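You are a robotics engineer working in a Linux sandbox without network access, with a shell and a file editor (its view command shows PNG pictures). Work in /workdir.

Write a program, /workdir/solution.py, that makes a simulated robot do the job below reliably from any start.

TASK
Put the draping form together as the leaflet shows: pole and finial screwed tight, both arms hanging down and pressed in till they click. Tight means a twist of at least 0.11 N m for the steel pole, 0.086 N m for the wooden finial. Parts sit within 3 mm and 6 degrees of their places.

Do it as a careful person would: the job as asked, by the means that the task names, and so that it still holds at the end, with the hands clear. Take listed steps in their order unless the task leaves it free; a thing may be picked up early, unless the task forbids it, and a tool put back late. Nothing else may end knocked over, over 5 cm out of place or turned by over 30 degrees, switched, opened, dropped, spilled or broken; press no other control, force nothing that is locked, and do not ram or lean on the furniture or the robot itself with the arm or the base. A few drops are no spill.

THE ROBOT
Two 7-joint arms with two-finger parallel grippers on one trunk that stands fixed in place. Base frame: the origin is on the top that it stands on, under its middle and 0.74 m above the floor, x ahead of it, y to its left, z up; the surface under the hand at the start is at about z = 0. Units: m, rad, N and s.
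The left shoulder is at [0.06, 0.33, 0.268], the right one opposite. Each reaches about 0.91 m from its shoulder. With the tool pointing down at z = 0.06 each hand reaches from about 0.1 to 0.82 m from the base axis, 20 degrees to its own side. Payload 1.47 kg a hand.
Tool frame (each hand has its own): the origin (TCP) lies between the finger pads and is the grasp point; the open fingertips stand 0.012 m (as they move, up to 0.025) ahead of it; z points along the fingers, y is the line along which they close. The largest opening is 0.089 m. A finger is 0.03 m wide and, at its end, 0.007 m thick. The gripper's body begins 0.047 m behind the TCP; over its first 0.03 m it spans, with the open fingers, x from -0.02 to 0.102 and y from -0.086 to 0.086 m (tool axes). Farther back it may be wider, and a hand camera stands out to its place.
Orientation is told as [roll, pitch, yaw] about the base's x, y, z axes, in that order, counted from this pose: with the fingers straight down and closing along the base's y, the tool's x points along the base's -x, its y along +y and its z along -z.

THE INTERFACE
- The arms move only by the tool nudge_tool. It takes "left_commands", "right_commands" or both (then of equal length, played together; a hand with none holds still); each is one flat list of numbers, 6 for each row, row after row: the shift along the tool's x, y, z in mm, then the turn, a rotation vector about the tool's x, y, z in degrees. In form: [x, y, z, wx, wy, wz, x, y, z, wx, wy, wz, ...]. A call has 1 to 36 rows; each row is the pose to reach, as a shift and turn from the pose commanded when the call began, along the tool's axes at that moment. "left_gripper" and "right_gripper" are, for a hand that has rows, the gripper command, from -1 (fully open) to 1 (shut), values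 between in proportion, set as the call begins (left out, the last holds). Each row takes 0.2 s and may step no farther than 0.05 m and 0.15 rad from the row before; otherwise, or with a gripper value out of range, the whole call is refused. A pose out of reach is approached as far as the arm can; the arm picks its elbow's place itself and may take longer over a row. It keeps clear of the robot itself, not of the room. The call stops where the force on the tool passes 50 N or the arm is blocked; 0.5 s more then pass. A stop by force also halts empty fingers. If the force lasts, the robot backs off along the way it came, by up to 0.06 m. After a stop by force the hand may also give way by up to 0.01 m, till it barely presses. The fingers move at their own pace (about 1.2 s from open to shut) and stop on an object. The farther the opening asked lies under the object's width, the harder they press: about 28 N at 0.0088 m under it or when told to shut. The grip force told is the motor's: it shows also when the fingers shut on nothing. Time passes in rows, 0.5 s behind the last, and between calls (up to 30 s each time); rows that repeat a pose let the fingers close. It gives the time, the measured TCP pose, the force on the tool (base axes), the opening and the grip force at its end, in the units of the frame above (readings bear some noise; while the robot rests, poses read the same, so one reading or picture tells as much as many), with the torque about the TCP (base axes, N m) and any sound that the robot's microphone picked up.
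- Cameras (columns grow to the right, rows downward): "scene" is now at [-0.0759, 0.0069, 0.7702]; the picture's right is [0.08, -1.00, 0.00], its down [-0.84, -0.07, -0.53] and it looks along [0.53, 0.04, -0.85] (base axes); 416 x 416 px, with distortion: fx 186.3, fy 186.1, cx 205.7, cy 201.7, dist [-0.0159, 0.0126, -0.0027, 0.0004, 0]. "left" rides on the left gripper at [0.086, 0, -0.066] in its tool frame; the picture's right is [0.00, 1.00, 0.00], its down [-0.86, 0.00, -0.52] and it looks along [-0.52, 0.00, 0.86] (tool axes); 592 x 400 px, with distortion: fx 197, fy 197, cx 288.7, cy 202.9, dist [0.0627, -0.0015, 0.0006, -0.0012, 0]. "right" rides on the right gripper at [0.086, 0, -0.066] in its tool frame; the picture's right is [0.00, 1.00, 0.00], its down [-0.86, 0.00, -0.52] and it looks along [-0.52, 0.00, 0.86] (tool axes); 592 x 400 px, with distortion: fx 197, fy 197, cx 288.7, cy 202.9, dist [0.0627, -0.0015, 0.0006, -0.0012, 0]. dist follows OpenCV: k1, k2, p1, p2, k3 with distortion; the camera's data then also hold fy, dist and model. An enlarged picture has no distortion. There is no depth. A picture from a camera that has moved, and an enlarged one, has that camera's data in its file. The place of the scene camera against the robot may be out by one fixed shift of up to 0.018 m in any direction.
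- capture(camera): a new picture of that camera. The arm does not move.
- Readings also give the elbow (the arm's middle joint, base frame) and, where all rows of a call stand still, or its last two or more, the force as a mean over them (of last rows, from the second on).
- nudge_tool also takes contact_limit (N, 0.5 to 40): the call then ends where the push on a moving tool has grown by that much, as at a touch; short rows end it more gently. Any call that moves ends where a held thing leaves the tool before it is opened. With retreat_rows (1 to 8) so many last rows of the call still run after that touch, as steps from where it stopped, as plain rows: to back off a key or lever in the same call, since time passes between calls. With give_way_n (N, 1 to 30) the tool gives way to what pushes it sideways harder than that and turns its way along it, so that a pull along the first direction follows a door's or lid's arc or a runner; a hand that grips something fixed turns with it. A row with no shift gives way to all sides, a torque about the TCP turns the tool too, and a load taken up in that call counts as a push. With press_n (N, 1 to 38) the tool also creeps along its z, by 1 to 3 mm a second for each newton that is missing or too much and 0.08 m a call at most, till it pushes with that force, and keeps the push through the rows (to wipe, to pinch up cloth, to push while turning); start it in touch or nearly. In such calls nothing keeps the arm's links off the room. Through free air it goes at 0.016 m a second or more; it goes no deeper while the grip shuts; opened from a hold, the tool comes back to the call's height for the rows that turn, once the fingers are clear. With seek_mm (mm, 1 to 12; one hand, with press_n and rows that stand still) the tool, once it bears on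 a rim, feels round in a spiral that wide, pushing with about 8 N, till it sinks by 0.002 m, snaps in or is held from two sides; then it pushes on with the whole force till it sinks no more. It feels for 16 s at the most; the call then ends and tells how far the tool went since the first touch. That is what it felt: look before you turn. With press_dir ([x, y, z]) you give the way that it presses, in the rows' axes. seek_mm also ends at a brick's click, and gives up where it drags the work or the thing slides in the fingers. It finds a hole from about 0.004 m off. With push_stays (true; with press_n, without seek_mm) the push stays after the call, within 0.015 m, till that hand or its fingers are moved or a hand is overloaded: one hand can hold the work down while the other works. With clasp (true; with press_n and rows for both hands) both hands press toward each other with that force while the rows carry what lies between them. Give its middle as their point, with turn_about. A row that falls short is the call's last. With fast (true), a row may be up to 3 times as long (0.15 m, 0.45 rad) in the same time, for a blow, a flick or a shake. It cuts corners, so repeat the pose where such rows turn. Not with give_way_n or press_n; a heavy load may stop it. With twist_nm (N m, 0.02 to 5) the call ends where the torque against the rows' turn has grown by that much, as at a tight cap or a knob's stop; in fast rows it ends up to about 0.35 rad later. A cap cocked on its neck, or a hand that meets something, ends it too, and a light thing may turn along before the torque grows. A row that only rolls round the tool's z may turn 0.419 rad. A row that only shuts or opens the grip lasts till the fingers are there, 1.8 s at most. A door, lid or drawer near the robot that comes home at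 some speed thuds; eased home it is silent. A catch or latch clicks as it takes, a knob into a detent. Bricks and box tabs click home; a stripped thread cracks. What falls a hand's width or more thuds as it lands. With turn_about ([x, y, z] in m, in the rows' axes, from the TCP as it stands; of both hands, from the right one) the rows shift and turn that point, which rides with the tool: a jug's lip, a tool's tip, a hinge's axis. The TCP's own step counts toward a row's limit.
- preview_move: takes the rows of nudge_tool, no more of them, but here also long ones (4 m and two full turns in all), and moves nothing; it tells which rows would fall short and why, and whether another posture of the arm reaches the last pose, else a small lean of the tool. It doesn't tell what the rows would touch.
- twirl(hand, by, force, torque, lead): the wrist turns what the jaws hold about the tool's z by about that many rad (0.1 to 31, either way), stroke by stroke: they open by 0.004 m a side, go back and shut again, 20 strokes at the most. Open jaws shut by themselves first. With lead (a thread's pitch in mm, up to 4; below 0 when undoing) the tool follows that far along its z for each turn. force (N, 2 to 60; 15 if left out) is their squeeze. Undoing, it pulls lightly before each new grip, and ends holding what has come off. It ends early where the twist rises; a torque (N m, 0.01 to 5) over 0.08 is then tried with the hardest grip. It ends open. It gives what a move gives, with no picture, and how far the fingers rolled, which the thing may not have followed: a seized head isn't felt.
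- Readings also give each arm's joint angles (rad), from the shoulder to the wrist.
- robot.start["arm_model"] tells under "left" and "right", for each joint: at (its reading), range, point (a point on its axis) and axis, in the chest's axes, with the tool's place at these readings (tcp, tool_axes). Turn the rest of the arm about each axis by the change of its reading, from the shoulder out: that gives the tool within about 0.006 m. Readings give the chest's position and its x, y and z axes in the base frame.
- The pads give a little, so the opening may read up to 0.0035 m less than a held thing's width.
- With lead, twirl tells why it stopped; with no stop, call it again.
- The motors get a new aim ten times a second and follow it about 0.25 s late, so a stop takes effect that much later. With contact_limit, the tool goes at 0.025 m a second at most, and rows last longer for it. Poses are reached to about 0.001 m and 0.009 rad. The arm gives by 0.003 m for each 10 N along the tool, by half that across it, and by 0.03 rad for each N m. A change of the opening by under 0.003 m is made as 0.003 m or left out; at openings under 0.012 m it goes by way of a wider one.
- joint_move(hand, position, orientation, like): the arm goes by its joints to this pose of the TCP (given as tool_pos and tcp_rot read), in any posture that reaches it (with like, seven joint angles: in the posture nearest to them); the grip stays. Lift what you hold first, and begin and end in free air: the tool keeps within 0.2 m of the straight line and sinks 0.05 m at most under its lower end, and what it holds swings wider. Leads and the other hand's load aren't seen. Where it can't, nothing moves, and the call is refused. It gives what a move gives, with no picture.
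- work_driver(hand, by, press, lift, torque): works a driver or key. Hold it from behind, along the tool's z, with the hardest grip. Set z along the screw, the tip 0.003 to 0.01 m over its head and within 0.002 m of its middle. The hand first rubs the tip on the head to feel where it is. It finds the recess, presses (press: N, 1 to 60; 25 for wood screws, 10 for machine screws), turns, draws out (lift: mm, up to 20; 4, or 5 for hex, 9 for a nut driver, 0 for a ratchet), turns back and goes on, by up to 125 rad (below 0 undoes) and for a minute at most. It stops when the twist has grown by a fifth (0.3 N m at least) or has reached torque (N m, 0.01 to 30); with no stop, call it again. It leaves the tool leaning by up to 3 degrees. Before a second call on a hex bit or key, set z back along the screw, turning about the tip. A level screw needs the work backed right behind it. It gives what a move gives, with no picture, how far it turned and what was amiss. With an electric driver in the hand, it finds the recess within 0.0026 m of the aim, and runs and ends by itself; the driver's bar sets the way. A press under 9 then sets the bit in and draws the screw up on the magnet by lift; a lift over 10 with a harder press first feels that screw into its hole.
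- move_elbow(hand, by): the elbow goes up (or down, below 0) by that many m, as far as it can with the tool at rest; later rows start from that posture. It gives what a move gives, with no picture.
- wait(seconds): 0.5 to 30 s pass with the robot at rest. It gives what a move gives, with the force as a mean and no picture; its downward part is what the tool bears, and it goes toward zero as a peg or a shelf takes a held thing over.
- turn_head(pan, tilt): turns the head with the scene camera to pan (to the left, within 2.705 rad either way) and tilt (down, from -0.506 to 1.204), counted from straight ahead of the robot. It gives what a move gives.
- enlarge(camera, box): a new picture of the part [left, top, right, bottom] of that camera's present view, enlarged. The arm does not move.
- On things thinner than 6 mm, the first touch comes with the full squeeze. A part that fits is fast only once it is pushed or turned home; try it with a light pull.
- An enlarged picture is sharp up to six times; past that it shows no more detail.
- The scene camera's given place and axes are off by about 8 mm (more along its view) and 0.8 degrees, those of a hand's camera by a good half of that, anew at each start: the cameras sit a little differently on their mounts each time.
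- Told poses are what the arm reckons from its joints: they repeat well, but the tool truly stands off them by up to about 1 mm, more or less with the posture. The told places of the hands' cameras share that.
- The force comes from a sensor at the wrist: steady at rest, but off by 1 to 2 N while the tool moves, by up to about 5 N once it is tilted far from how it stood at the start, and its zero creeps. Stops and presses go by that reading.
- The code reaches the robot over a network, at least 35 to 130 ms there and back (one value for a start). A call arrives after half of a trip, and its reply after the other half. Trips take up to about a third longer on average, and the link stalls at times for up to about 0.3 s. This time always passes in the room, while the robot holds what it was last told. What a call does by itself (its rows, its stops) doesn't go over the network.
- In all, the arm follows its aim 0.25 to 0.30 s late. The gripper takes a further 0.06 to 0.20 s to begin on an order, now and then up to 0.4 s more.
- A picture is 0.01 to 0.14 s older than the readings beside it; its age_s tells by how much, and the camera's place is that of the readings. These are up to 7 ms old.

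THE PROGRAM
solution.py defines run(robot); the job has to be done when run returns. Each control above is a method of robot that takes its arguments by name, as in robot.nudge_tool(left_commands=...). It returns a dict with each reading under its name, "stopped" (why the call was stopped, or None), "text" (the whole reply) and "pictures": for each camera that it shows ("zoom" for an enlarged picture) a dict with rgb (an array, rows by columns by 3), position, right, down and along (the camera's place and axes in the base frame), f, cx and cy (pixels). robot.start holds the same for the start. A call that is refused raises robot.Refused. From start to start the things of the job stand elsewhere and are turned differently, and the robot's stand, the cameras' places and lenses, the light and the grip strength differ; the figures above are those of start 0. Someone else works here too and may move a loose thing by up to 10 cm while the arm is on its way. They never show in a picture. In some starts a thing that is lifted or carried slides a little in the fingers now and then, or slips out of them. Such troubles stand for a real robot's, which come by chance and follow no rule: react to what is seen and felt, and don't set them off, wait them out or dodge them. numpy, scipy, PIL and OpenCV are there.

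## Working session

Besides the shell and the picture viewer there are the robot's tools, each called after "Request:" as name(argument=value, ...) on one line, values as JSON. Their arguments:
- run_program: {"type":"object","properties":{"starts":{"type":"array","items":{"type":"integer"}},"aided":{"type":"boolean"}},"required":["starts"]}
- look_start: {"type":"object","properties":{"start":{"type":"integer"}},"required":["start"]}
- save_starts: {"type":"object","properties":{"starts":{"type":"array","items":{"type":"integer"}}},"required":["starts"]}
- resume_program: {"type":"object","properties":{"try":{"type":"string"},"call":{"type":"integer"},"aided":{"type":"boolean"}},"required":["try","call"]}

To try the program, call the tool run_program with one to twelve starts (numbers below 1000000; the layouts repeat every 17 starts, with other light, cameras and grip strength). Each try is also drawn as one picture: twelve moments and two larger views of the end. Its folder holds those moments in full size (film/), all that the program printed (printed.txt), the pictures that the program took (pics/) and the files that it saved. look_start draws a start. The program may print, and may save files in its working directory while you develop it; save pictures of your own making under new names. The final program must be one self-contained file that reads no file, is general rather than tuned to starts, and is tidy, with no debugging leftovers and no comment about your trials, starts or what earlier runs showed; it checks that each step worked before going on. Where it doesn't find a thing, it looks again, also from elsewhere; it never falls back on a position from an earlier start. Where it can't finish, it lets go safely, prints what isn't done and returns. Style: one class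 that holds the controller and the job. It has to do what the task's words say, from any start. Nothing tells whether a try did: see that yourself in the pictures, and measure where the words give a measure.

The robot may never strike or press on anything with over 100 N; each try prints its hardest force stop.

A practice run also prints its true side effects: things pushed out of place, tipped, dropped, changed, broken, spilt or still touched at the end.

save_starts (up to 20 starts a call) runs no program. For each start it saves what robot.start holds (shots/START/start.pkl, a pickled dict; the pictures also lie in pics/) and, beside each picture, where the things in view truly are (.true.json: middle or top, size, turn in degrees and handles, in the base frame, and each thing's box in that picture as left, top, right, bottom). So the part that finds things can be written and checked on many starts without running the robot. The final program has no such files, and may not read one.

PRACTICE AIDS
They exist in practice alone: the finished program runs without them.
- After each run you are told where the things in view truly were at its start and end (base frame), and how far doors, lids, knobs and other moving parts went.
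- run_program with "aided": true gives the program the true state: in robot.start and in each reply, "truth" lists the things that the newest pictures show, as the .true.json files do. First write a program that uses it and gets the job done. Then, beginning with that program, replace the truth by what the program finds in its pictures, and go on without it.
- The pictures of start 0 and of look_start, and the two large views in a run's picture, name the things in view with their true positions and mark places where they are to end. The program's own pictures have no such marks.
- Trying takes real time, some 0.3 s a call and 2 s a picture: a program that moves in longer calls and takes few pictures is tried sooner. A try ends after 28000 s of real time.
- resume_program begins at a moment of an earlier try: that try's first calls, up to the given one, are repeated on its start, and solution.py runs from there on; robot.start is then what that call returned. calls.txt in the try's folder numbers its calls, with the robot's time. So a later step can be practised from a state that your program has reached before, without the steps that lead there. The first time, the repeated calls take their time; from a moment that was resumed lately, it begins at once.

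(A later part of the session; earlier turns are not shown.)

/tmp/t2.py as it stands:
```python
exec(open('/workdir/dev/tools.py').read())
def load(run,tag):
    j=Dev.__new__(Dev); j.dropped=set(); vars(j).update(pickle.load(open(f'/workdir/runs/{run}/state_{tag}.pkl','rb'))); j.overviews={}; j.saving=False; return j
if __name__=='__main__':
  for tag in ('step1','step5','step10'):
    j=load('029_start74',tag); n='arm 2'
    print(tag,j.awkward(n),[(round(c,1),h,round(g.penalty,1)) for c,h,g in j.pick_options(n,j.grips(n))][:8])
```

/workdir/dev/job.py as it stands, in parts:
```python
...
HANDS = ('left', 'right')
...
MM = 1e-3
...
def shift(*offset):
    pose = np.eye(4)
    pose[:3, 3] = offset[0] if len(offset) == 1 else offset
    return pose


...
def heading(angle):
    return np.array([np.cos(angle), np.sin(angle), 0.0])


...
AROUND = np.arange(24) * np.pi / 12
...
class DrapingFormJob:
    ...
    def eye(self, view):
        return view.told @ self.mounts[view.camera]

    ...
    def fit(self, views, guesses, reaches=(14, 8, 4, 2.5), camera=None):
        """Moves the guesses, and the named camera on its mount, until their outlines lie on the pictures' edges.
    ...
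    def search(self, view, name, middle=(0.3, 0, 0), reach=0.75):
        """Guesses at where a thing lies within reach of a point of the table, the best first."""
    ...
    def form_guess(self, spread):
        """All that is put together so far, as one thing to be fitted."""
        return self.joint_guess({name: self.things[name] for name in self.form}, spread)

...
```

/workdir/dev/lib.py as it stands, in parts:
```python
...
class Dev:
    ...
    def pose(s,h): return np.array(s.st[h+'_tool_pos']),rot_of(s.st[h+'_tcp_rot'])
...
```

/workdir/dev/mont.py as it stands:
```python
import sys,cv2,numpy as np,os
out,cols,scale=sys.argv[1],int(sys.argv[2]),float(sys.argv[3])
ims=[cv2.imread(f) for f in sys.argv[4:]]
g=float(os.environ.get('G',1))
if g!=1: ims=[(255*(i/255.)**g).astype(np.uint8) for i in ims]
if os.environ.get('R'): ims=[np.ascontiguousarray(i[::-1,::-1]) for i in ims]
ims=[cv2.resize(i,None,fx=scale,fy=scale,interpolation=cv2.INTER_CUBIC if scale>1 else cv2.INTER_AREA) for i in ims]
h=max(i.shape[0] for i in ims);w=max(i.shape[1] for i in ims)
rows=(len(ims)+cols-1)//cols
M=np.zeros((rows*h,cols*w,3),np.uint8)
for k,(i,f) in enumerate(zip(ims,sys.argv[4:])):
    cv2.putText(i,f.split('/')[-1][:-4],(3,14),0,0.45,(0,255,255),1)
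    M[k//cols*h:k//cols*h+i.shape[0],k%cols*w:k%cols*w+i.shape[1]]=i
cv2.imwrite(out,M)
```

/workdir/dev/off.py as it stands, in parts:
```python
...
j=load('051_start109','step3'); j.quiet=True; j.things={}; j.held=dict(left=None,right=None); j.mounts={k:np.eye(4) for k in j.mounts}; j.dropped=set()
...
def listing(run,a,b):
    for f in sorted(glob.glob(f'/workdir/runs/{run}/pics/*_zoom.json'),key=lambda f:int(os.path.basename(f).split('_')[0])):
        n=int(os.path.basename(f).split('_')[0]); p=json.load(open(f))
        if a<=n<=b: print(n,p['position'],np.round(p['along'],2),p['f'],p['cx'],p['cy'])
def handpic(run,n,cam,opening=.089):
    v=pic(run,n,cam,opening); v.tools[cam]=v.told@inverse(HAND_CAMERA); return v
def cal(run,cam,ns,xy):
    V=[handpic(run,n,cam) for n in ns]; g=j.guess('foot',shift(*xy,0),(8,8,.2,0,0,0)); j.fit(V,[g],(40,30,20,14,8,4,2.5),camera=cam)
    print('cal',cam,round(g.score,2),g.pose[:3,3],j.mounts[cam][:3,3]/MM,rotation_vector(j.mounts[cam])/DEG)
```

```bash
cd /workdir; cat src/35_finding.py
```

```text
    # ---- Finding things ----

    @staticmethod
    def likeness(view, colour):
        """How near each pixel comes to a colour, from 0 to 1. The bluest part of the picture is taken for the table."""
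        if not hasattr(view, 'tints'):
            red, green, blue = np.log(cv2.GaussianBlur(view.rgb.astype(np.float32), (0, 0), 0.8) + 4).transpose(2, 0, 1)
            tints = np.dstack([red - green, blue - green, green])
            view.tints = tints - np.median(tints[blue - red >= np.percentile(blue - red, 75)], axis=0)
        middle, spread = np.array(COLOURS[colour], np.float32)
        return 1 / (1 + ((((view.tints - middle) / spread) ** 2).sum(axis=2) / 5) ** 3)

    def sample(self, view, image, points, outside=0.0):
        """The values of an image of this view where these points of the room appear."""
        spots = self.pixels(view.lens, place(inverse(self.eye(view)), points)).clip(-9, 9999)
        return ndimage.map_coordinates(image, np.moveaxis(spots, -1, 0)[::-1], order=0, cval=outside)

    def covered(self, view, names=()):
        """The part of a picture that the robot or one of the named things takes up."""
        mask, inward = np.zeros(view.rgb.shape[:2], np.uint8), inverse(self.eye(view))
        ball = unit(np.random.default_rng(0).normal(size=(150, 3)))
        clouds = [centre + radius * ball for centre, radius in zip(*view.balls)]
        for cloud in clouds + [place(self.things[name], self.kind(name).points) for name in names]:
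            cloud = place(inward, cloud)
            if cloud[:, 2].min() > 0.02:
                cv2.fillConvexPoly(mask, cv2.convexHull(self.pixels(view.lens, cloud).astype(np.int32)), 1)
        return mask > 0

    def find_table(self, view):
        """Finds the table's top. The room's walls run along its far edge and its right one."""
        votes = np.where(self.covered(view), 0, (self.likeness(view, 'table') > 0.5) - 0.15).astype(np.float32)
        steps = np.arange(-1.3, 1.3, 0.01)
        grid = np.dstack([*np.meshgrid(steps, steps), np.zeros((len(steps),) * 2)])
        best = -np.inf
        for angle in np.arange(-140, -39, 1.5) * DEG:
            sums = cv2.boxFilter(self.sample(view, votes, place(turn(Z * angle), grid)), -1,
                                 tuple(np.rint(TABLE_SIZE / 0.01).astype(int).tolist()), borderType=cv2.BORDER_CONSTANT)
            if sums.max() > best:
                best, self.table = sums.max(), turn(Z * angle) @ shift(grid.reshape(-1, 3)[sums.argmax()])
        right, far = TABLE_SIZE / 2
        self.walls = [box((-2, far, 0), (2, 2, 2), self.table), box((right + 0.05, -2, 0), (2, 2, 2), self.table)]

    def on_table(self, spots, margin=0.0):
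        return (np.abs(place(inverse(self.table), spots)[..., :2]) < TABLE_SIZE / 2 - margin).all(axis=-1)

    def attitudes(self, name):
        """All the ways in which a thing can rest on the table with its middle over the origin.

        The torso and the pincushion stand upright unless they have had a fall."""
        kind, poses = self.kind(name), []
        for rest in kind.rests[:1] if name in ('torso', 'ring') and name not in self.dropped else kind.rests:
            span = kind.period if abs(rest[2, 2]) > 0.999 else 2 * np.pi
            reach = np.linalg.norm(place(rest, kind.points - kind.middle)[:, :2], axis=1).max()
            count = int(span * reach / (2.5 * kind.grain)) + 1
            poses += [self.resting(name, turn(Z * span * index / count) @ rest, np.zeros(3)) for index in range(count)]
        return poses

    def colours(self, name):
        """The colours that a thing may show; a fall can turn up the wooden base of the pincushion."""
        return [self.kind(name).colour] + ['wood'] * (name == 'ring' and name in self.dropped)

    def tint(self, view, name):
        """How near each pixel comes to one of a thing's colours."""
        return np.max([self.likeness(view, colour) for colour in self.colours(name)], axis=0)

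    def colour_map(self, view, name, scale):
        """Where a picture looks like a thing; what is known to be something else is left undecided.

        Bare steel has little colour of its own, so it has to stand out from what is round it as well."""
        likeness = self.tint(view, name)
        if self.kind(name).colour == 'steel':
            around = cv2.medianBlur(view.rgb, 2 * int(np.clip(0.02 * scale, 2, 60)) + 1)
            step = np.log(cv2.GaussianBlur(view.rgb.astype(np.float32), (0, 0), 0.8) + 4) - np.log(around + np.float32(4))
            likeness *= 1 - np.exp(-((step[..., 0] - step[..., 2]) / 0.13) ** 2 - (step[..., 1] / 0.22) ** 2)
        others = [other for other, pose in self.things.items() if pose is not None and other != name
                  and self.kind(other).colour in (*self.colours(name), 'paper') and self.kind(other).colour != 'steel']
        return np.where(self.covered(view, others), 0.2, likeness).astype(np.float32)

    def placements(self, view, name, colours, spots, blur):
        """Poses at these spots of the table in which a thing matches the colours and the edges, the best first."""
        kind, inward, found = self.kind(name), inverse(self.eye(view)), []
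        soft = cv2.GaussianBlur(cv2.dilate(colours, np.ones((int(blur) + 1,) * 2)), (0, 0), blur / 2)
        wide = cv2.dilate(soft, np.ones((int(blur * (1 + 2 * kind.radius / kind.grain)),) * 2))
        for attitude in self.attitudes(name):
            left = spots[self.sample(view, wide, spots + place(attitude, kind.middle)) > 0.4]
            for number, least in ((3, 0.15), (12, 0.25), (48, 0.3)):
                shade = self.sample(view, soft, left[:, None] + place(attitude, kind.samples[:number]), 0.2).mean(axis=1)
                left, shade = left[shade > least], shade[shade > least]
            for _ in range(3):
                if not len(left):
                    break
                best = left[shade.argmax()]
                near = np.linalg.norm(left - best, axis=1) < 0.08
                tried = np.flatnonzero(near)[np.argsort(-shade[near])[:200]]
                edge, share, normals = self.outline(view, kind.skin, inward @ shift(best) @ attitude, spacing=3 * blur)
                if len(edge) > 8:
                    ends = place(attitude, kind.skin.edges[edge, :2])
                    points = place(inward, (ends[:, 0] + share[:, None] * (ends[:, 1] - ends[:, 0]))[:, None] + left[tried])
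                    contrast = self.contrast(view, self.pixels(view.lens, points), normals, blur)
                    merit = shade[tried] * np.minimum(contrast / 0.4, 1).mean(axis=0)
                    found.append((merit.max(), shift(left[tried[merit.argmax()]]) @ attitude))
                left, shade = left[~near], shade[~near]
        return [pose for _, pose in sorted(found, key=lambda item: -item[0])]

    def search(self, view, name, middle=(0.3, 0, 0), reach=0.75):
        """Guesses at where a thing lies within reach of a point of the table, the best first."""
        kind = self.kind(name)
        scale = view.lens[0, 0] / np.linalg.norm(self.eye(view)[:3, 3] - middle)
        blur = float(np.clip(np.rint(0.6 * kind.grain * scale), 1, 12))
        colours = self.colour_map(view, name, scale)
        steps = np.arange(-reach, reach, kind.grain)
        spots = np.stack(np.meshgrid(steps + middle[0], steps + middle[1], [0]), -1).reshape(-1, 3)
        spots, guesses = spots[self.on_table(spots, 0 if name in self.dropped else 0.04)], []
        for pose in self.perches(view, name) or self.placements(view, name, colours, spots, blur):
            rivals = [guess for guess in guesses
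                      if np.linalg.norm(place(guess.pose, kind.middle) - place(pose, kind.middle)) < 0.6 * kind.radius]
            if len(guesses) < 12 and len(rivals) < 4 and all(
                    np.linalg.norm(rotation_vector(inverse(rival.pose) @ pose)) > 0.5 for rival in rivals):
                guesses.append(self.loose_guess(name, pose))
        for guess in guesses:
            self.fit([view], [guess], [max(step * blur, 2.5) for step in (4, 2.5, 1.5, 0.8, 0)])
            guess.merit = guess.score * self.distinctness(view, guess, colours, blur) * self.likelihood([view], guess)
        return sorted(guesses, key=lambda guess: -guess.merit)

    def distinctness(self, view, guess, colours, blur):
        """How much more a picture has a thing's colour within the guess's outline than just outside it."""
        kind, inward = self.kind(guess.names[0]), inverse(self.eye(view)) @ guess.pose
        mask = np.zeros(colours.shape, np.uint8)
        corners = self.pixels(view.lens, place(inward, kind.points)).clip(-9999, 9999)
        cv2.fillConvexPoly(mask, cv2.convexHull(corners.astype(np.int32)), 1)
        rim = cv2.dilate(mask, np.ones((int(8 * blur) + 1,) * 2)) > cv2.dilate(mask, np.ones((int(2 * blur) + 1,) * 2))
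        inside = self.sample(view, cv2.dilate(colours, np.ones((3, 3))), place(guess.pose, kind.samples), 0.2).mean()
        return np.sqrt(max(inside - colours[rim].sum() / max(rim.sum(), 1), 0))

    def likelihood(self, views, guess):
        """Less than one for a part that lies otherwise than such parts are laid out, or than its colours tell."""
        name, upness = guess.names[0], guess.pose[2, 2]
        if name == 'ring' and abs(upness) > 0.9:
            top = place(guess.pose, [0.018 * heading(angle) + 0.024 * Z * (upness > 0) for angle in AROUND])
            velvet, wood = (sum(self.sample(view, self.likeness(view, colour), top).sum() for view in views)
                            for colour in ('velvet', 'wood'))
            return 1 if (wood > velvet) == (upness < 0) else 0.6
        return 1 if name.split()[0] in ('arm', 'finial') or upness > 0.99 else 0.8

    def perches(self, view, name):
        """The pose of the pole on a peg of its block, as a list that is empty unless the picture shows it there."""
        if name != 'pole' or self.things.get('block') is None:
            return []
        pole = self.best_fit([view], [self.loose_guess(name, self.things['block'] @ shift(along, 0, .016))
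                                      for along in (-.03, .03)], (14, 8, 4, 2.5))
        return [pole.pose] * int(pole.score > 0.5 and pole.count > 15)

    def loose_guess(self, name, pose):
        """A guess for a thing that rests on the table."""
        kind = self.kind(name)
        if name.startswith('arm'):
            pivot = shift(place(pose @ LIMB, (0, 0, -.075))) @ turn(Z * bearing((pose @ LIMB)[:3, 2]))
            return self.guess(name, pose, (5, 5, .3, 12, 0, 4), pivot=pivot)
        spread = (.3, 0, 0, 5 * (kind.period > 0)) if abs(pose[2, 2]) > 0.99 else (.5, 3, 3, 8)
        return self.guess(name, pose, (kind.grain / MM * 2,) * 2 + spread)

    def overview(self, vantage, scale=3):
        """A picture of the table from the head, or of a part of it from a hand held high; None if there is none."""
        if vantage not in self.overviews:
            camera, spot = vantage
            for hand in HANDS:
                if hand != camera:
                    self.park(hand)
            if spot is None:
                view = self.panorama(camera, [(x, y, z) for x in (0, .75) for y in (-.6, .6) for z in (0, .27)], scale)
            else:
                lookouts = self.lookouts(np.array(spot), (.48, .54), np.array([62, 74, 86]) * DEG, AROUND)
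                view = None if self.held[camera] else self.look_at(camera, np.array(spot), .25, lookouts, THINGS)
            self.overviews[vantage] = view
        return self.overviews[vantage]

    def locate(self, names):
        """Looks for things all over the table: from the head, and from the hands for as long as one is in doubt."""
        merits = dict.fromkeys(names, 0.35)
        self.things.update(dict.fromkeys(names))
        self.lost |= set(names)
        for vantage in VANTAGES:
            doubtful = [name for name in names if merits[name] < 0.6]
            view = self.overview(vantage) if doubtful else None
            for name in doubtful if view is not None else ():
                for guess in self.search(view, name)[:1]:
                    self.note('  located', vantage[0], name, guess.merit, guess.pose[:3, 3])
                    if guess.merit > merits[name]:
                        merits[name], self.things[name] = guess.merit, guess.pose
        self.lost -= set(names)

    def confirmed(self, view, name):
        """A thing's pose as fitted anew to a picture, and whether the picture agrees with it; None if it can't tell."""
        guess = self.loose_guess(name, self.things[name])
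        self.fit([view], [guess], (14, 8, 4, 2.5))
        return guess.pose, None if guess.count < 12 or 0.3 < guess.score < 0.55 else guess.score > 0.3

    def loose(self):
        return [name for name in THINGS if self.things.get(name) is not None and name not in self.form]

    def align_head(self):
        """Finds how the head's camera really sits, from the foot as a hand's camera has measured it."""
        view = self.overview(VANTAGES[0])
        for seen in self.search(view, 'foot', self.things['foot'][:3, 3], 0.07)[:1]:
            self.mounts['scene'] = inverse(view.told) @ shift((self.things['foot'] - seen.pose)[:3, 3]) @ self.eye(view)
            self.fit([view], [self.guess('foot', self.things['foot'], np.zeros(6))], camera='scene')

    def survey(self):
        """Finds the table and all that is on it, and checks the cameras against each other."""
        self.find_table(self.capture('scene'))
        self.lost, self.overviews = set(THINGS), {}
        for hand in HANDS:
            self.slide(hand, Z * max(0.45 - self.tool(hand)[2, 3], 0), step=0.04)
        self.call('turn_head', pan=0, tilt=1.0)
        self.lenses['scene'] = self.call('capture', camera='scene')['pictures']['scene']
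        self.locate(['foot'])
        if self.things['foot'] is None:
            raise Setback('the foot was not found')
        middle = self.things['foot'][:3, 3]
        view = self.look_from_near(middle, 0.16, 0, ['foot'])
        for guess in self.search(view, 'foot', middle, 0.07)[:1] if view is not None else ():
            self.things['foot'] = guess.pose
            self.align_head()
        self.locate(THINGS[1:])
        self.mark('located')
        if any(self.things[name] is None for name in ('leaflet', 'torso', 'pole', 'cage')):
            raise Setback('not all of the tall things were found')
        for hand in HANDS:
            self.calibrate(hand)
        self.align_head()
        self.locate(THINGS[1:])

    def refresh(self):
        """Checks in a new picture from the head that all is where it was, and looks for what is not."""
        self.overviews = {}
        view = self.overview(VANTAGES[0], scale=2)
        self.overviews = {}
        form = self.form_guess((6, 6, .5, 0, 0, 0))
        self.fit([view], [form])
        moved = [name for name in THINGS if name not in self.form and self.holder(name) is None
                 and (self.things[name] is None or self.confirmed(view, name)[1] is False)]
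        self.note('refresh', form.score, form.count, (form.pose - self.things['foot'])[:3, 3] / MM, moved)
        if form.count > 30 and form.score < 0.45:
            self.find_form()
        self.locate(moved)

    def find_form(self):
        stack = {name: self.things.pop(name) for name in self.form}
        self.locate(['foot'])
        found = self.things['foot']
        self.things.update(stack)
        if found is None:
            raise Setback('the foot was not found')
        self.move_form(found)
        view = 'torso' in self.form and self.look_from_near(place(self.things['torso'], 0.16 * Z), 0.1, 0, self.form)
        if view:
            self.look_at_torso(view.camera)

    def inspect(self, name):
        """Measures from close by, and from two sides, where a loose thing is and how it lies."""
        self.things[name] = None if self.things[name] is None else self.find_lying(name)
        if self.things[name] is None and name in self.dropped:
            self.things[name] = self.find_caught(name)
        if self.things[name] is None:
            self.dropped.add(name)
            raise Setback(f'the {name} was not found')

    def find_lying(self, name):
        """The pose of a thing on the table, near where it is thought to be; None if it is not there.

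        Two pictures of something slender agree only if it may float a little, as the cameras' distances are not exact."""
        kind, views, guesses = self.kind(name), [], []
        for reach in (0.12, 0.04):
            middle = place(self.things[name], kind.middle)
            view = self.look_from_near(middle, kind.radius, 0.8 * reach - 0.01, [name, 'block'], *views)
            if view is None:
                break
            if not views:
                self.update_neighbours(view, name)
            views.append(view)
            guesses += [guess for guess in self.search(view, name, middle * (1, 1, 0), reach)[:4] if guess.merit > 0.2]
            if not guesses:
                break
            self.things[name] = guesses[0].pose
        for guess in guesses:
            guess.spread[2] = max(guess.spread[2], {'finial': 5, 'pole': 5, 'arm': 2}.get(name.split()[0], 0) * MM)
            room = self.distances(place(guess.pose, kind.points), self.scenery({name: None}))[:, :-1].min()
            if name in self.dropped and room < 0:
                guess.spread[2:5] = np.maximum(guess.spread[2:5], (5 * MM, 6 * DEG, 6 * DEG))
            self.fit(views, [guess], (30, 20, 14, 8, 4, 2.5))
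        best = max((guess for guess in guesses if guess.count > 30), default=None,
                   key=lambda guess: (guess.score + guess.worst) * self.likelihood(views, guess))
        best = best and self.polish(views, best)
        self.note('inspected', name, np.array([guess.score for guess in guesses] + [0]), best and best.worst, best and best.pose[:3, 3], best and best.pose[:3, 2])
        if best is None or best.worst <= 0.4:
            return None
        height = place(best.pose, kind.points)[:, 2].min()
        return shift(-height * Z) @ best.pose if name.startswith('arm') and abs(height) < 0.0035 else best.pose

    def most_coloured(self, views, name, spots):
        """Of some points of the room, the one that has a part's colour in the most pictures."""
        kind, votes = self.kind(name), []
        for view in views:
            blur = 0.4 * kind.radius * view.lens[0, 0] / np.linalg.norm(self.eye(view)[:3, 3] - spots.mean(axis=0))
            votes.append(self.sample(view, cv2.GaussianBlur(self.likeness(view, kind.colour), (0, 0), blur), spots))
        return spots[np.sort(votes, axis=0)[-3:].prod(axis=0).argmax()]

    def views_of(self, spot, size, elevations=(25, 40, 55)):
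        """Up to two close pictures of a spot on or near the form, from different sides."""
        views = []
        for _ in range(2):
            view = self.look_from_near(spot, size, 0.03, self.form, *views, elevations=elevations)
            views += [view] * (view is not None)
        return views

    def hiding_places(self, name):
        """Pictures and guesses for a part that is not on the table: on its seat, or wherever its colour shows."""
        kind = self.kind(name)
        if name in SEATS and SEATS[name][0] in self.form:
            spot = place(self.seat(name), kind.middle)
            views = self.views_of(spot, kind.radius)
            yield views, [self.guess(name, self.seat(name) @ shift(0, 0, height) @ turn(Z * kind.period * share),
                                     (2, 2, 2, 1, 1, 5))
                          for height in (0, 0.003, 0.006) for share in np.arange(0, 1, 1 / (1 + 5 * (kind.period > 0)))]
            yield views, self.tumbled(name, views, spot)
        if name in ('ring', 'plate', 'finial'):
            points = np.concatenate([place(self.things[other], self.kind(other).points)
                                     for other in self.form + self.loose()
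                                     if self.kind(other).colour not in (kind.colour, 'paper')])
            spot = self.most_coloured([view for view in map(self.overview, VANTAGES) if view is not None], name,
                                      self.random.normal(self.random.choice(points, 50000), kind.radius / 2))
            views = self.views_of(spot, kind.radius)
            yield views, self.tumbled(name, views, spot)

    def tumbled(self, name, views, spot):
        """Guesses for a part in any attitude near a spot."""
        kind = self.kind(name)
        if views and kind.colour not in ('steel', 'linen'):
            spot = self.most_coloured(views, name, self.random.normal(spot, 0.012, (5000, 3)))
        return [self.guess(name, shift(spot) @ turn(Z * angle) @ turn(Y * tilt) @ shift(-kind.middle),
                           (4, 4, 4, 10, 10, 10))
                for tilt in AROUND[:13:2] for angle in AROUND[::3]]

    def find_caught(self, name):
        """The pose of a dropped part that is on its seat or is caught on something; None if none is seen."""
        kind = self.kind(name)
        for views, guesses in self.hiding_places(name):
            if len(views) == 2:
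                best = self.best_fit(views, guesses, (30, 20, 14, 8, 4, 2.5))
                points = place(best.pose, kind.samples)
                colour = min(self.sample(view, self.tint(view, name), points).mean() for view in views)
                self.note('caught', name, best.worst, best.count, colour, best.pose[:3, 3], best.pose[:3, 2])
                if best.worst > 0.42 and colour > 0.25:
                    return best.pose
        return None

    def update_neighbours(self, view, name):
        """Takes from a close picture of one thing what it shows of the others."""
        for other in self.loose():
            pose, agreed = self.confirmed(view, other)
            if agreed and other != name:
                self.things[other] = pose
            elif (name, other) == ('pole', 'block'):
                for guess in self.search(view, other, pose[:3, 3], 0.12)[:1]:
                    self.things[other] = guess.pose if guess.merit > 0.5 else self.things[other]
```

```bash
cd /workdir; cat > dev/t26.py <<'E'
exec(open('dev/off.py').read())
listing('062_start126',0,130)
print(); listing('062_start125',0,130)
E
python3 - < dev/t26.py | awk '$0 !~ /0\.7[0-9]*\] \[/' | cut -c1-75; sed -n '300,420p' runs/062_start126/calls.txt | grep -v enlarge | tr '\n' ';'
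```

```text
22 [0.3149, 0.2257, 0.5025] [ 0.06 -0.25 -0.97] 652.8 294.5 200.8
26 [0.1987, 0.1144, 0.479] [-0.   -0.07 -1.  ] 389.5 296.5 200.3
30 [0.2491, 0.1885, 0.4621] [-0.    0.27 -0.96] 389.5 295.5 200.3
37 [0.2635, 0.0402, 0.2376] [ 0.32  0.27 -0.91] 599.2 297.5 199.1
41 [0.2766, 0.0278, 0.2378] [ 0.27  0.32 -0.91] 603.9 294.5 197.6
45 [0.4298, 0.0541, 0.2376] [-0.37  0.22 -0.91] 603.9 296.0 200.7
49 [0.4074, 0.184, 0.2373] [-0.27 -0.32 -0.91] 599.2 296.0 199.1
53 [0.3666, 0.2453, 0.1473] [-0.13 -0.73 -0.67] 481.3 295.7 200.4
58 [0.2509, -0.0031, 0.1469] [ 0.47  0.57 -0.67] 481.3 295.7 198.2
61 [0.4161, 0.0436, 0.1353] [-0.49  0.41 -0.77] 380.5 295.5 199.4
70 [0.2923, 0.1038, 0.2532] [ 0.22 -0.   -0.98] 599.2 294.5 199.1
78 [0.4119, 0.0255, 0.2375] [-0.27  0.32 -0.91] 603.9 294.5 197.6
81 [0.4238, 0.0374, 0.2377] [-0.32  0.27 -0.91] 603.9 297.6 197.6
85 [0.4112, 0.1813, 0.2371] [-0.27 -0.32 -0.91] 599.2 296.0 199.1
88 [0.213, 0.1518, 0.1468] [ 0.7  -0.25 -0.67] 481.3 295.7 198.2
92 [0.2127, 0.0547, 0.1471] [ 0.7   0.25 -0.67] 478.6 293.5 199.3
97 [0.4, 0.1492, 0.1525] [-0.36 -0.3  -0.88] 378.8 293.8 200.3
109 [0.2852, 0.0111, 0.1522] [-0.5   0.5  -0.71] 359.1 296.2 202.0
112 [0.0508, -0.0279, 0.2083] [ 0.49  0.5  -0.71] 1174.9 302.8 213.7
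122 [0.271, 0.1932, 0.1194] [-0.62 -0.62 -0.49] 896.1 296.5 401.4
124 [0.2716, 0.1931, 0.0785] [-0.61 -0.63 -0.48] 796.8 296.4 209.1
130 [0.2725, 0.1937, 0.1196] [-0.61 -0.63 -0.48] 714.6 296.1 33.4

23 [0.2193, 0.2113, 0.5027] [-0.07 -0.24 -0.97] 653.3 296.1 197.6
27 [0.2377, 0.2253, 0.5196] [-0.07 -0.26 -0.96] 437.4 296.7 199.3
31 [0.2486, 0.2878, 0.4788] [ 0.    0.07 -1.  ] 389.5 294.7 200.3
39 [0.1262, 0.1176, 0.254] [ 0.2  -0.11 -0.97] 603.9 297.6 200.7
44 [0.1223, 0.0022, 0.2379] [ 0.21  0.37 -0.91] 603.9 296.0 200.7
49 [0.2153, 0.125, 0.2541] [-0.17 -0.14 -0.97] 603.9 294.5 200.7
52 [0.2091, 0.1316, 0.2541] [-0.15 -0.17 -0.97] 603.9 296.0 200.7
59 [0.0515, 0.1616, 0.147] [ 0.64 -0.37 -0.67] 478.6 294.6 199.3
65 [0.1741, -0.0516, 0.1469] [-0.    0.74 -0.67] 478.6 294.6 199.3
68 [0.2484, 0.0272, 0.1351] [-0.49  0.41 -0.77] 380.5 296.5 199.4
77 [0.1236, 0.0681, 0.2536] [ 0.21  0.08 -0.98] 599.2 296.0 199.1
85 [0.2263, -0.0024, 0.2379] [-0.21  0.37 -0.91] 603.9 294.5 200.7
88 [0.2526, 0.0205, 0.237] [-0.33  0.27 -0.91] 603.9 296.0 200.7
93 [0.2092, 0.1815, 0.2375] [-0.14 -0.39 -0.91] 599.2 296.0 199.1
96 [0.1992, 0.2252, 0.1472] [-0.13 -0.73 -0.67] 478.6 294.6 199.3
101 [0.1996, -0.0534, 0.1473] [-0.13  0.73 -0.67] 481.3 295.7 200.4
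105 [0.259, 0.0375, 0.1345] [-0.56  0.32 -0.77] 380.5 295.5 199.4
121 [0.21, 0.4077, 0.1995] [-0.13 -0.23 -0.97] 380.5 294.7 204.9
125 [0.2556, 0.1035, 0.2835] [-0.18  0.68 -0.71] 1174.9 293.8 213.7
300 440.1 s nudge_tool;301 441.1 s nudge_tool;304 442.6 s nudge_tool;305 443.7 s nudge_tool;306 444.7 s nudge_tool;307 445.8 s nudge_tool;308 448.1 s nudge_tool;309 455.4 s twirl;310 459.2 s nudge_tool;311 467.1 s twirl;312 471.1 s nudge_tool;313 479.9 s twirl;314 483.8 s nudge_tool;315 492.9 s twirl;316 496.9 s nudge_tool;317 505.5 s twirl;318 509.4 s nudge_tool;319 518.2 s twirl;320 522.0 s nudge_tool;321 530.8 s twirl;322 535.0 s nudge_tool;323 543.9 s twirl;324 548.0 s nudge_tool;325 556.8 s twirl;326 560.6 s nudge_tool;327 568.8 s twirl;328 572.8 s nudge_tool;329 581.0 s twirl;330 584.9 s nudge_tool;331 600.4 s twirl;332 604.0 s nudge_tool;333 605.7 s nudge_tool;334 607.4 s nudge_tool;336 609.2 s joint_move;337 610.8 s joint_move;338 610.9 s capture;342 611.6 s capture;346 614.0 s nudge_tool;347 616.6 s joint_move;348 619.1 s joint_move;349 621.3 s joint_move;350 622.7 s nudge_tool;352 624.8 s nudge_tool;353 625.8 s nudge_tool;354 626.8 s nudge_tool;355 627.9 s nudge_tool;356 629.3 s nudge_tool;357 630.4 s nudge_tool;358 631.4 s nudge_tool;359 632.9 s nudge_tool;360 634.4 s nudge_tool;361 636.8 s joint_move;362 638.9 s joint_move;363 640.2 s joint_move;364 640.4 s capture;368 644.7 s joint_move;369 645.7 s nudge_tool;371 649.3 s joint_move;372 651.5 s joint_move;373 652.6 s nudge_tool;375 655.0 s nudge_tool;376 657.7 s joint_move;377 660.1 s joint_move;378 661.2 s nudge_tool;380 662.9 s nudge_tool;382 664.0 s nudge_tool;383 666.1 s nudge_tool;384 668.4 s nudge_tool;385 670.9 s nudge_tool;389 674.7 s joint_move;390 676.6 s joint_move;391 676.8 s capture;395 680.3 s joint_move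;396 681.3 s nudge_tool;398 685.4 s joint_move;399 686.4 s nudge_tool;401 690.0 s nudge_tool;402 692.2 s joint_move;403 693.3 s nudge_tool;405 694.8 s nudge_tool;407 695.9 s nudge_tool;408 697.9 s nudge_tool;409 699.9 s nudge_tool;410 702.3 s nudge_tool;414 706.1 s nudge_tool;415 709.3 s joint_move;416 712.2 s joint_move;417 713.2 s nudge_tool;
```

```bash
cd /workdir; cat > dev/t26.py <<'E'
exec(open('dev/off.py').read())
def setform(xy):
    j.things={'foot':shift(*xy,0)}; j.things['pole']=j.things['foot']@shift(0,0,.03); j.form=['foot','pole']
def trial(run,cam,ns,xy,opening):
    for n in ns:
        v=handpic(run,n,cam,opening); out=[]
        for d in [(0,0)]+[tuple(.01*heading(a)[:2]) for a in AROUND[::4]]:
            setform(np.array(xy)+d); f=j.form_guess((4,4,.2,0,0,0)); j.fit([v],[f],(30,20,14,8,4,2.5))
            out.append(f'{f.score:.2f}/{f.count} ({f.pose[0,3]/MM:.0f},{f.pose[1,3]/MM:.0f})')
        print(n,' '.join(out))
run='062_start126'
cal(run,'left',(37,41,45,49,53,58,61),(.35,.102)); cal(run,'right',(70,78,81,85,88,92,97),(.35,.102))
trial(run,'left',(380,396),(.35,.102),.04)
for cam in HANDS: print(cam); trial(run,cam,(522,525,637,640,723,726,742,745),(.35,.102),.054)
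run='062_start125'; j.mounts={k:np.eye(4) for k in j.mounts}; j.things={}
cal(run,'left',(39,44,49,52,59,65,68),(.176,.084))
trial(run,'left',(378,402,443),(.176,.084),.04)
E
python3 - < dev/t26.py; P=runs/062_start126/pics; python3 dev/mont.py /tmp/a.png 3 0.8 $P/341_zoom.png $P/380_zoom.png $P/396_zoom.png $P/522_zoom.png $P/525_zoom.png runs/062_start125/pics/378_zoom.png
```

```text
cal left 0.83 [0.3468 0.1028 0.    ] [1.6583 0.7001 1.1484] [-0.421  -0.1464  0.1583]
cal right 0.85 [ 0.3481  0.103  -0.0002] [-1.241   3.3714 -8.1464] [ 0.1887  0.3143 -0.1553]
380 0.21/328 (347,101) 0.13/315 (357,101) 0.08/337 (353,112) 0.18/331 (343,108) 0.84/322 (345,93) 0.84/322 (345,93) 0.85/322 (345,93)
396 0.41/286 (349,101) 0.30/256 (362,99) 0.41/285 (349,102) 0.41/286 (349,102) 0.42/289 (348,102) 0.69/311 (345,94) 0.69/312 (345,93)
left
522 0.90/109 (352,95) 0.39/114 (358,105) 0.35/110 (352,105) 0.37/108 (346,106) 0.92/111 (352,95) 0.91/111 (352,95) 0.91/112 (352,95)
525 0.87/139 (352,95) 0.86/140 (352,95) 0.22/136 (350,110) 0.30/134 (345,110) 0.86/139 (351,95) 0.85/142 (351,95) 0.86/139 (352,95)
637 0.88/112 (351,97) 0.89/111 (352,97) 0.37/116 (355,107) 0.30/105 (343,109) 0.89/111 (351,97) 0.91/112 (351,97) 0.89/111 (351,97)
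640 0.87/143 (351,96) 0.91/142 (351,96) 0.32/161 (358,113) 0.36/139 (344,110) 0.91/144 (350,96) 0.92/141 (351,96) 0.92/144 (351,96)
723 0.87/108 (352,95) 0.37/112 (358,105) 0.36/106 (351,105) 0.39/102 (344,106) 0.84/109 (352,95) 0.86/109 (352,95) 0.88/109 (352,95)
726 0.87/138 (352,95) 0.90/138 (352,95) 0.32/135 (351,105) 0.27/133 (346,110) 0.89/138 (351,95) 0.88/139 (352,95) 0.87/139 (352,95)
742 0.30/91 (351,103) 0.30/98 (359,101) 0.33/91 (353,103) 0.33/92 (345,106) 0.59/91 (342,98) 0.80/95 (352,94) 0.78/96 (353,93)
745 0.78/130 (353,94) 0.33/132 (359,101) 0.33/127 (351,103) 0.34/122 (346,105) 0.80/128 (352,94) 0.78/131 (353,94) 0.78/126 (353,94)
right
522 0.35/113 (351,103) 0.34/115 (357,103) 0.37/113 (353,103) 0.35/104 (341,103) 0.33/108 (344,103) 0.93/107 (344,93) 0.91/108 (344,93)
525 0.31/143 (350,103) 0.25/149 (357,102) 0.31/145 (353,107) 0.23/135 (342,107) 0.30/133 (340,103) 0.92/138 (344,92) 0.92/136 (344,92)
637 0.93/111 (344,92) 0.94/111 (344,92) 0.25/119 (355,108) 0.25/113 (346,106) 0.34/113 (344,102) 0.93/109 (344,92) 0.93/111 (344,92)
640 0.93/142 (344,92) 0.93/142 (345,92) 0.33/168 (356,111) 0.35/161 (352,109) 0.36/150 (344,103) 0.94/141 (344,92) 0.91/140 (344,92)
723 0.34/109 (349,103) 0.36/116 (355,103) 0.37/111 (351,103) 0.35/100 (341,103) 0.37/101 (338,103) 0.90/105 (343,93) 0.90/107 (344,93)
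726 0.28/143 (351,103) 0.26/147 (359,103) 0.25/145 (355,107) 0.21/129 (342,108) 0.22/135 (343,103) 0.91/136 (344,93) 0.93/134 (344,93)
742 0.32/97 (349,101) 0.27/100 (358,98) 0.34/94 (350,101) 0.37/89 (342,104) 0.77/92 (343,94) 0.79/94 (344,93) 0.75/97 (348,92)
745 0.31/128 (350,101) 0.29/131 (356,99) 0.32/130 (352,101) 0.34/123 (341,104) 0.85/124 (344,94) 0.86/125 (344,94) 0.86/128 (344,93)
cal left 0.91 [0.1751 0.0853 0.0001] [ -0.208    0.7098 -11.0377] [-0.5757  0.0611  0.0706]
378 0.22/315 (176,84) 0.46/303 (189,85) 0.26/305 (183,92) 0.17/315 (171,86) 0.16/316 (169,84) 0.22/317 (173,80) 0.38/309 (188,84)
402 0.71/220 (188,90) 0.71/220 (188,90) 0.72/221 (188,90) 0.45/230 (181,91) 0.29/250 (172,86) 0.33/258 (174,79) 0.42/240 (190,80)
443 0.37/229 (175,85) 0.72/255 (188,90) 0.71/252 (188,90) 0.36/218 (173,92) 0.28/206 (163,87) 0.40/229 (175,84) 0.35/242 (177,79)
```

View /tmp/a.png

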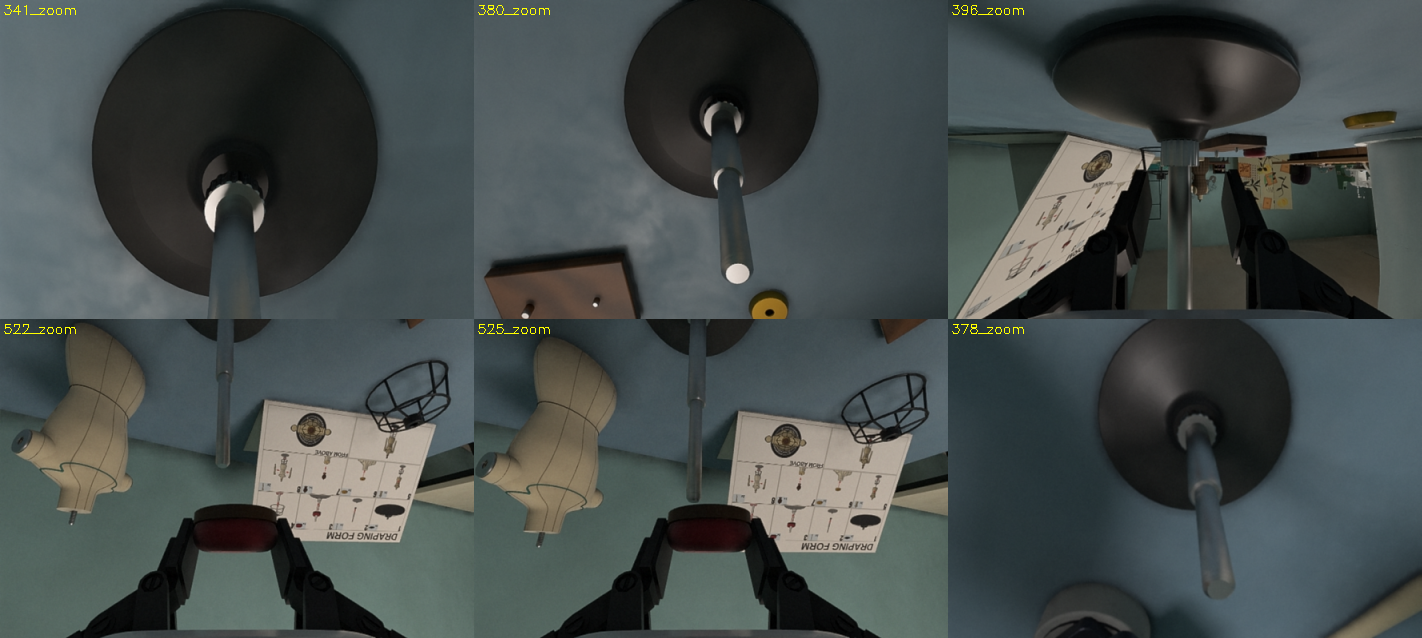

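```bash
cd /workdir; for f in $(ls runs/0[45]*/log.txt runs/06*/log.txt 2>/dev/null); do python3 - "$f" <<'E'
import sys,re
L=open(sys.argv[1]).read().split('\n')
tw=[];out=[]
for l in L:
    if ' twirl ' in l or l.startswith('twirl'): tw.append(l)
    if re.search(r'(^| )form [0-9]',l) and len(out)<2: out.append(re.sub(r'.*form ','',l)[:45])
    if 'collar' in l and 'SETBACK' not in l: 
        n=len(re.findall(r'[-0-9.]+',l.split('[')[1].split(']')[0])); print(sys.argv[1][5:17],len(tw),out,n); break
E
done; grep -h "twirl" runs/060_start121/log.txt | head -14 | cut -c1-220
```

```text
041_start87/ 2 ['0.8021 337 [0.7999 0.6375 0.0166]', '0.7378 255 [0.39 -1.39 -0.00]'] 3
041_start92/ 2 ['0.8634 333 [0.2448 0.2457 -0.0154]', '0.7827 287 [0.1719 0.6887 0.0316]'] 3
041_start93/ 2 ['0.8442 335 [0.6048 0.9185 0.0111]', '0.8447 181 [-0.28 -1.50 -0.00]'] 3
041_start95/ 2 ['0.8245 332 [0.1958 0.9241 0.0172]', '0.8381 280 [-0.7865 -0.5641 0.0264]'] 3
041_start96/ 1 ['0.8622 332 [-1.18 2.37 0.00]', '0.8072 260 [-0.2194 0.4903 -0.0459]'] 3
041_start97/ 2 ['0.9322 330 [1.15 1.26 -0.01]', '0.7783 286 [0.8215 0.2572 -0.0406]'] 3
045_start100 12 ['0.8618 343 [0.1995 -0.0075 0.0158]', '0.8047 273 [-0.74 -3.61 0.04]'] 3
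045_start101 12 ['0.8366 335 [-0.04 4.53 0.04]', '0.6833 288 [-0.3421 0.8805 0.0872]'] 3
045_start103 12 ['0.918 334 [6.78 0.16 -0.00]', '0.8774 300 [-1.51 -0.28 -0.06]'] 3
045_start112 12 ['0.9126 336 [1.32 0.83 -0.00]', '0.8625 286 [0.461 0.4087 -0.0123]'] 3
045_start98/ 12 ['0.8715 337 [0.1526 -0.0082 -0.006]', '0.7797 297 [-0.1212 0.6937 0.0165]'] 3
045_start99/ 12 ['0.8817 331 [0.65 3.13 0.01]', '0.8404 289 [0.3161 0.8724 0.0292]'] 3
051_start102 12 ['0.9148 341 [-0.0091 0.1949 -0.0106]', '0.8673 293 [0.0938 -0.1335 -0.009]'] 3
051_start104 12 ['0.8493 333 [0.5318 0.2109 0.0069]', '0.7777 247 [1.32 -3.19 0.02]'] 3
051_start105 13 ['0.8161 346 [0.1263 0.5286 0.0007]', '0.8502 248 [-1.11 -1.74 0.00]'] 3
051_start106 12 ['0.8454 342 [-0.1064 0.05 -0.0585]', '0.8296 248 [0.0641 -0.5061 -0.0174]'] 3
051_start107 12 ['0.7954 342 [-0.48 1.22 -0.02]', '0.8306 294 [-0.6369 0.327 0.0635]'] 3
051_start109 12 ['0.8778 338 [0.448 -0.3191 -0.0022]', '0.7243 263 [-0.38 1.68 0.08]'] 3grep: runs/060_start121/log.txt: No such file or directory
```

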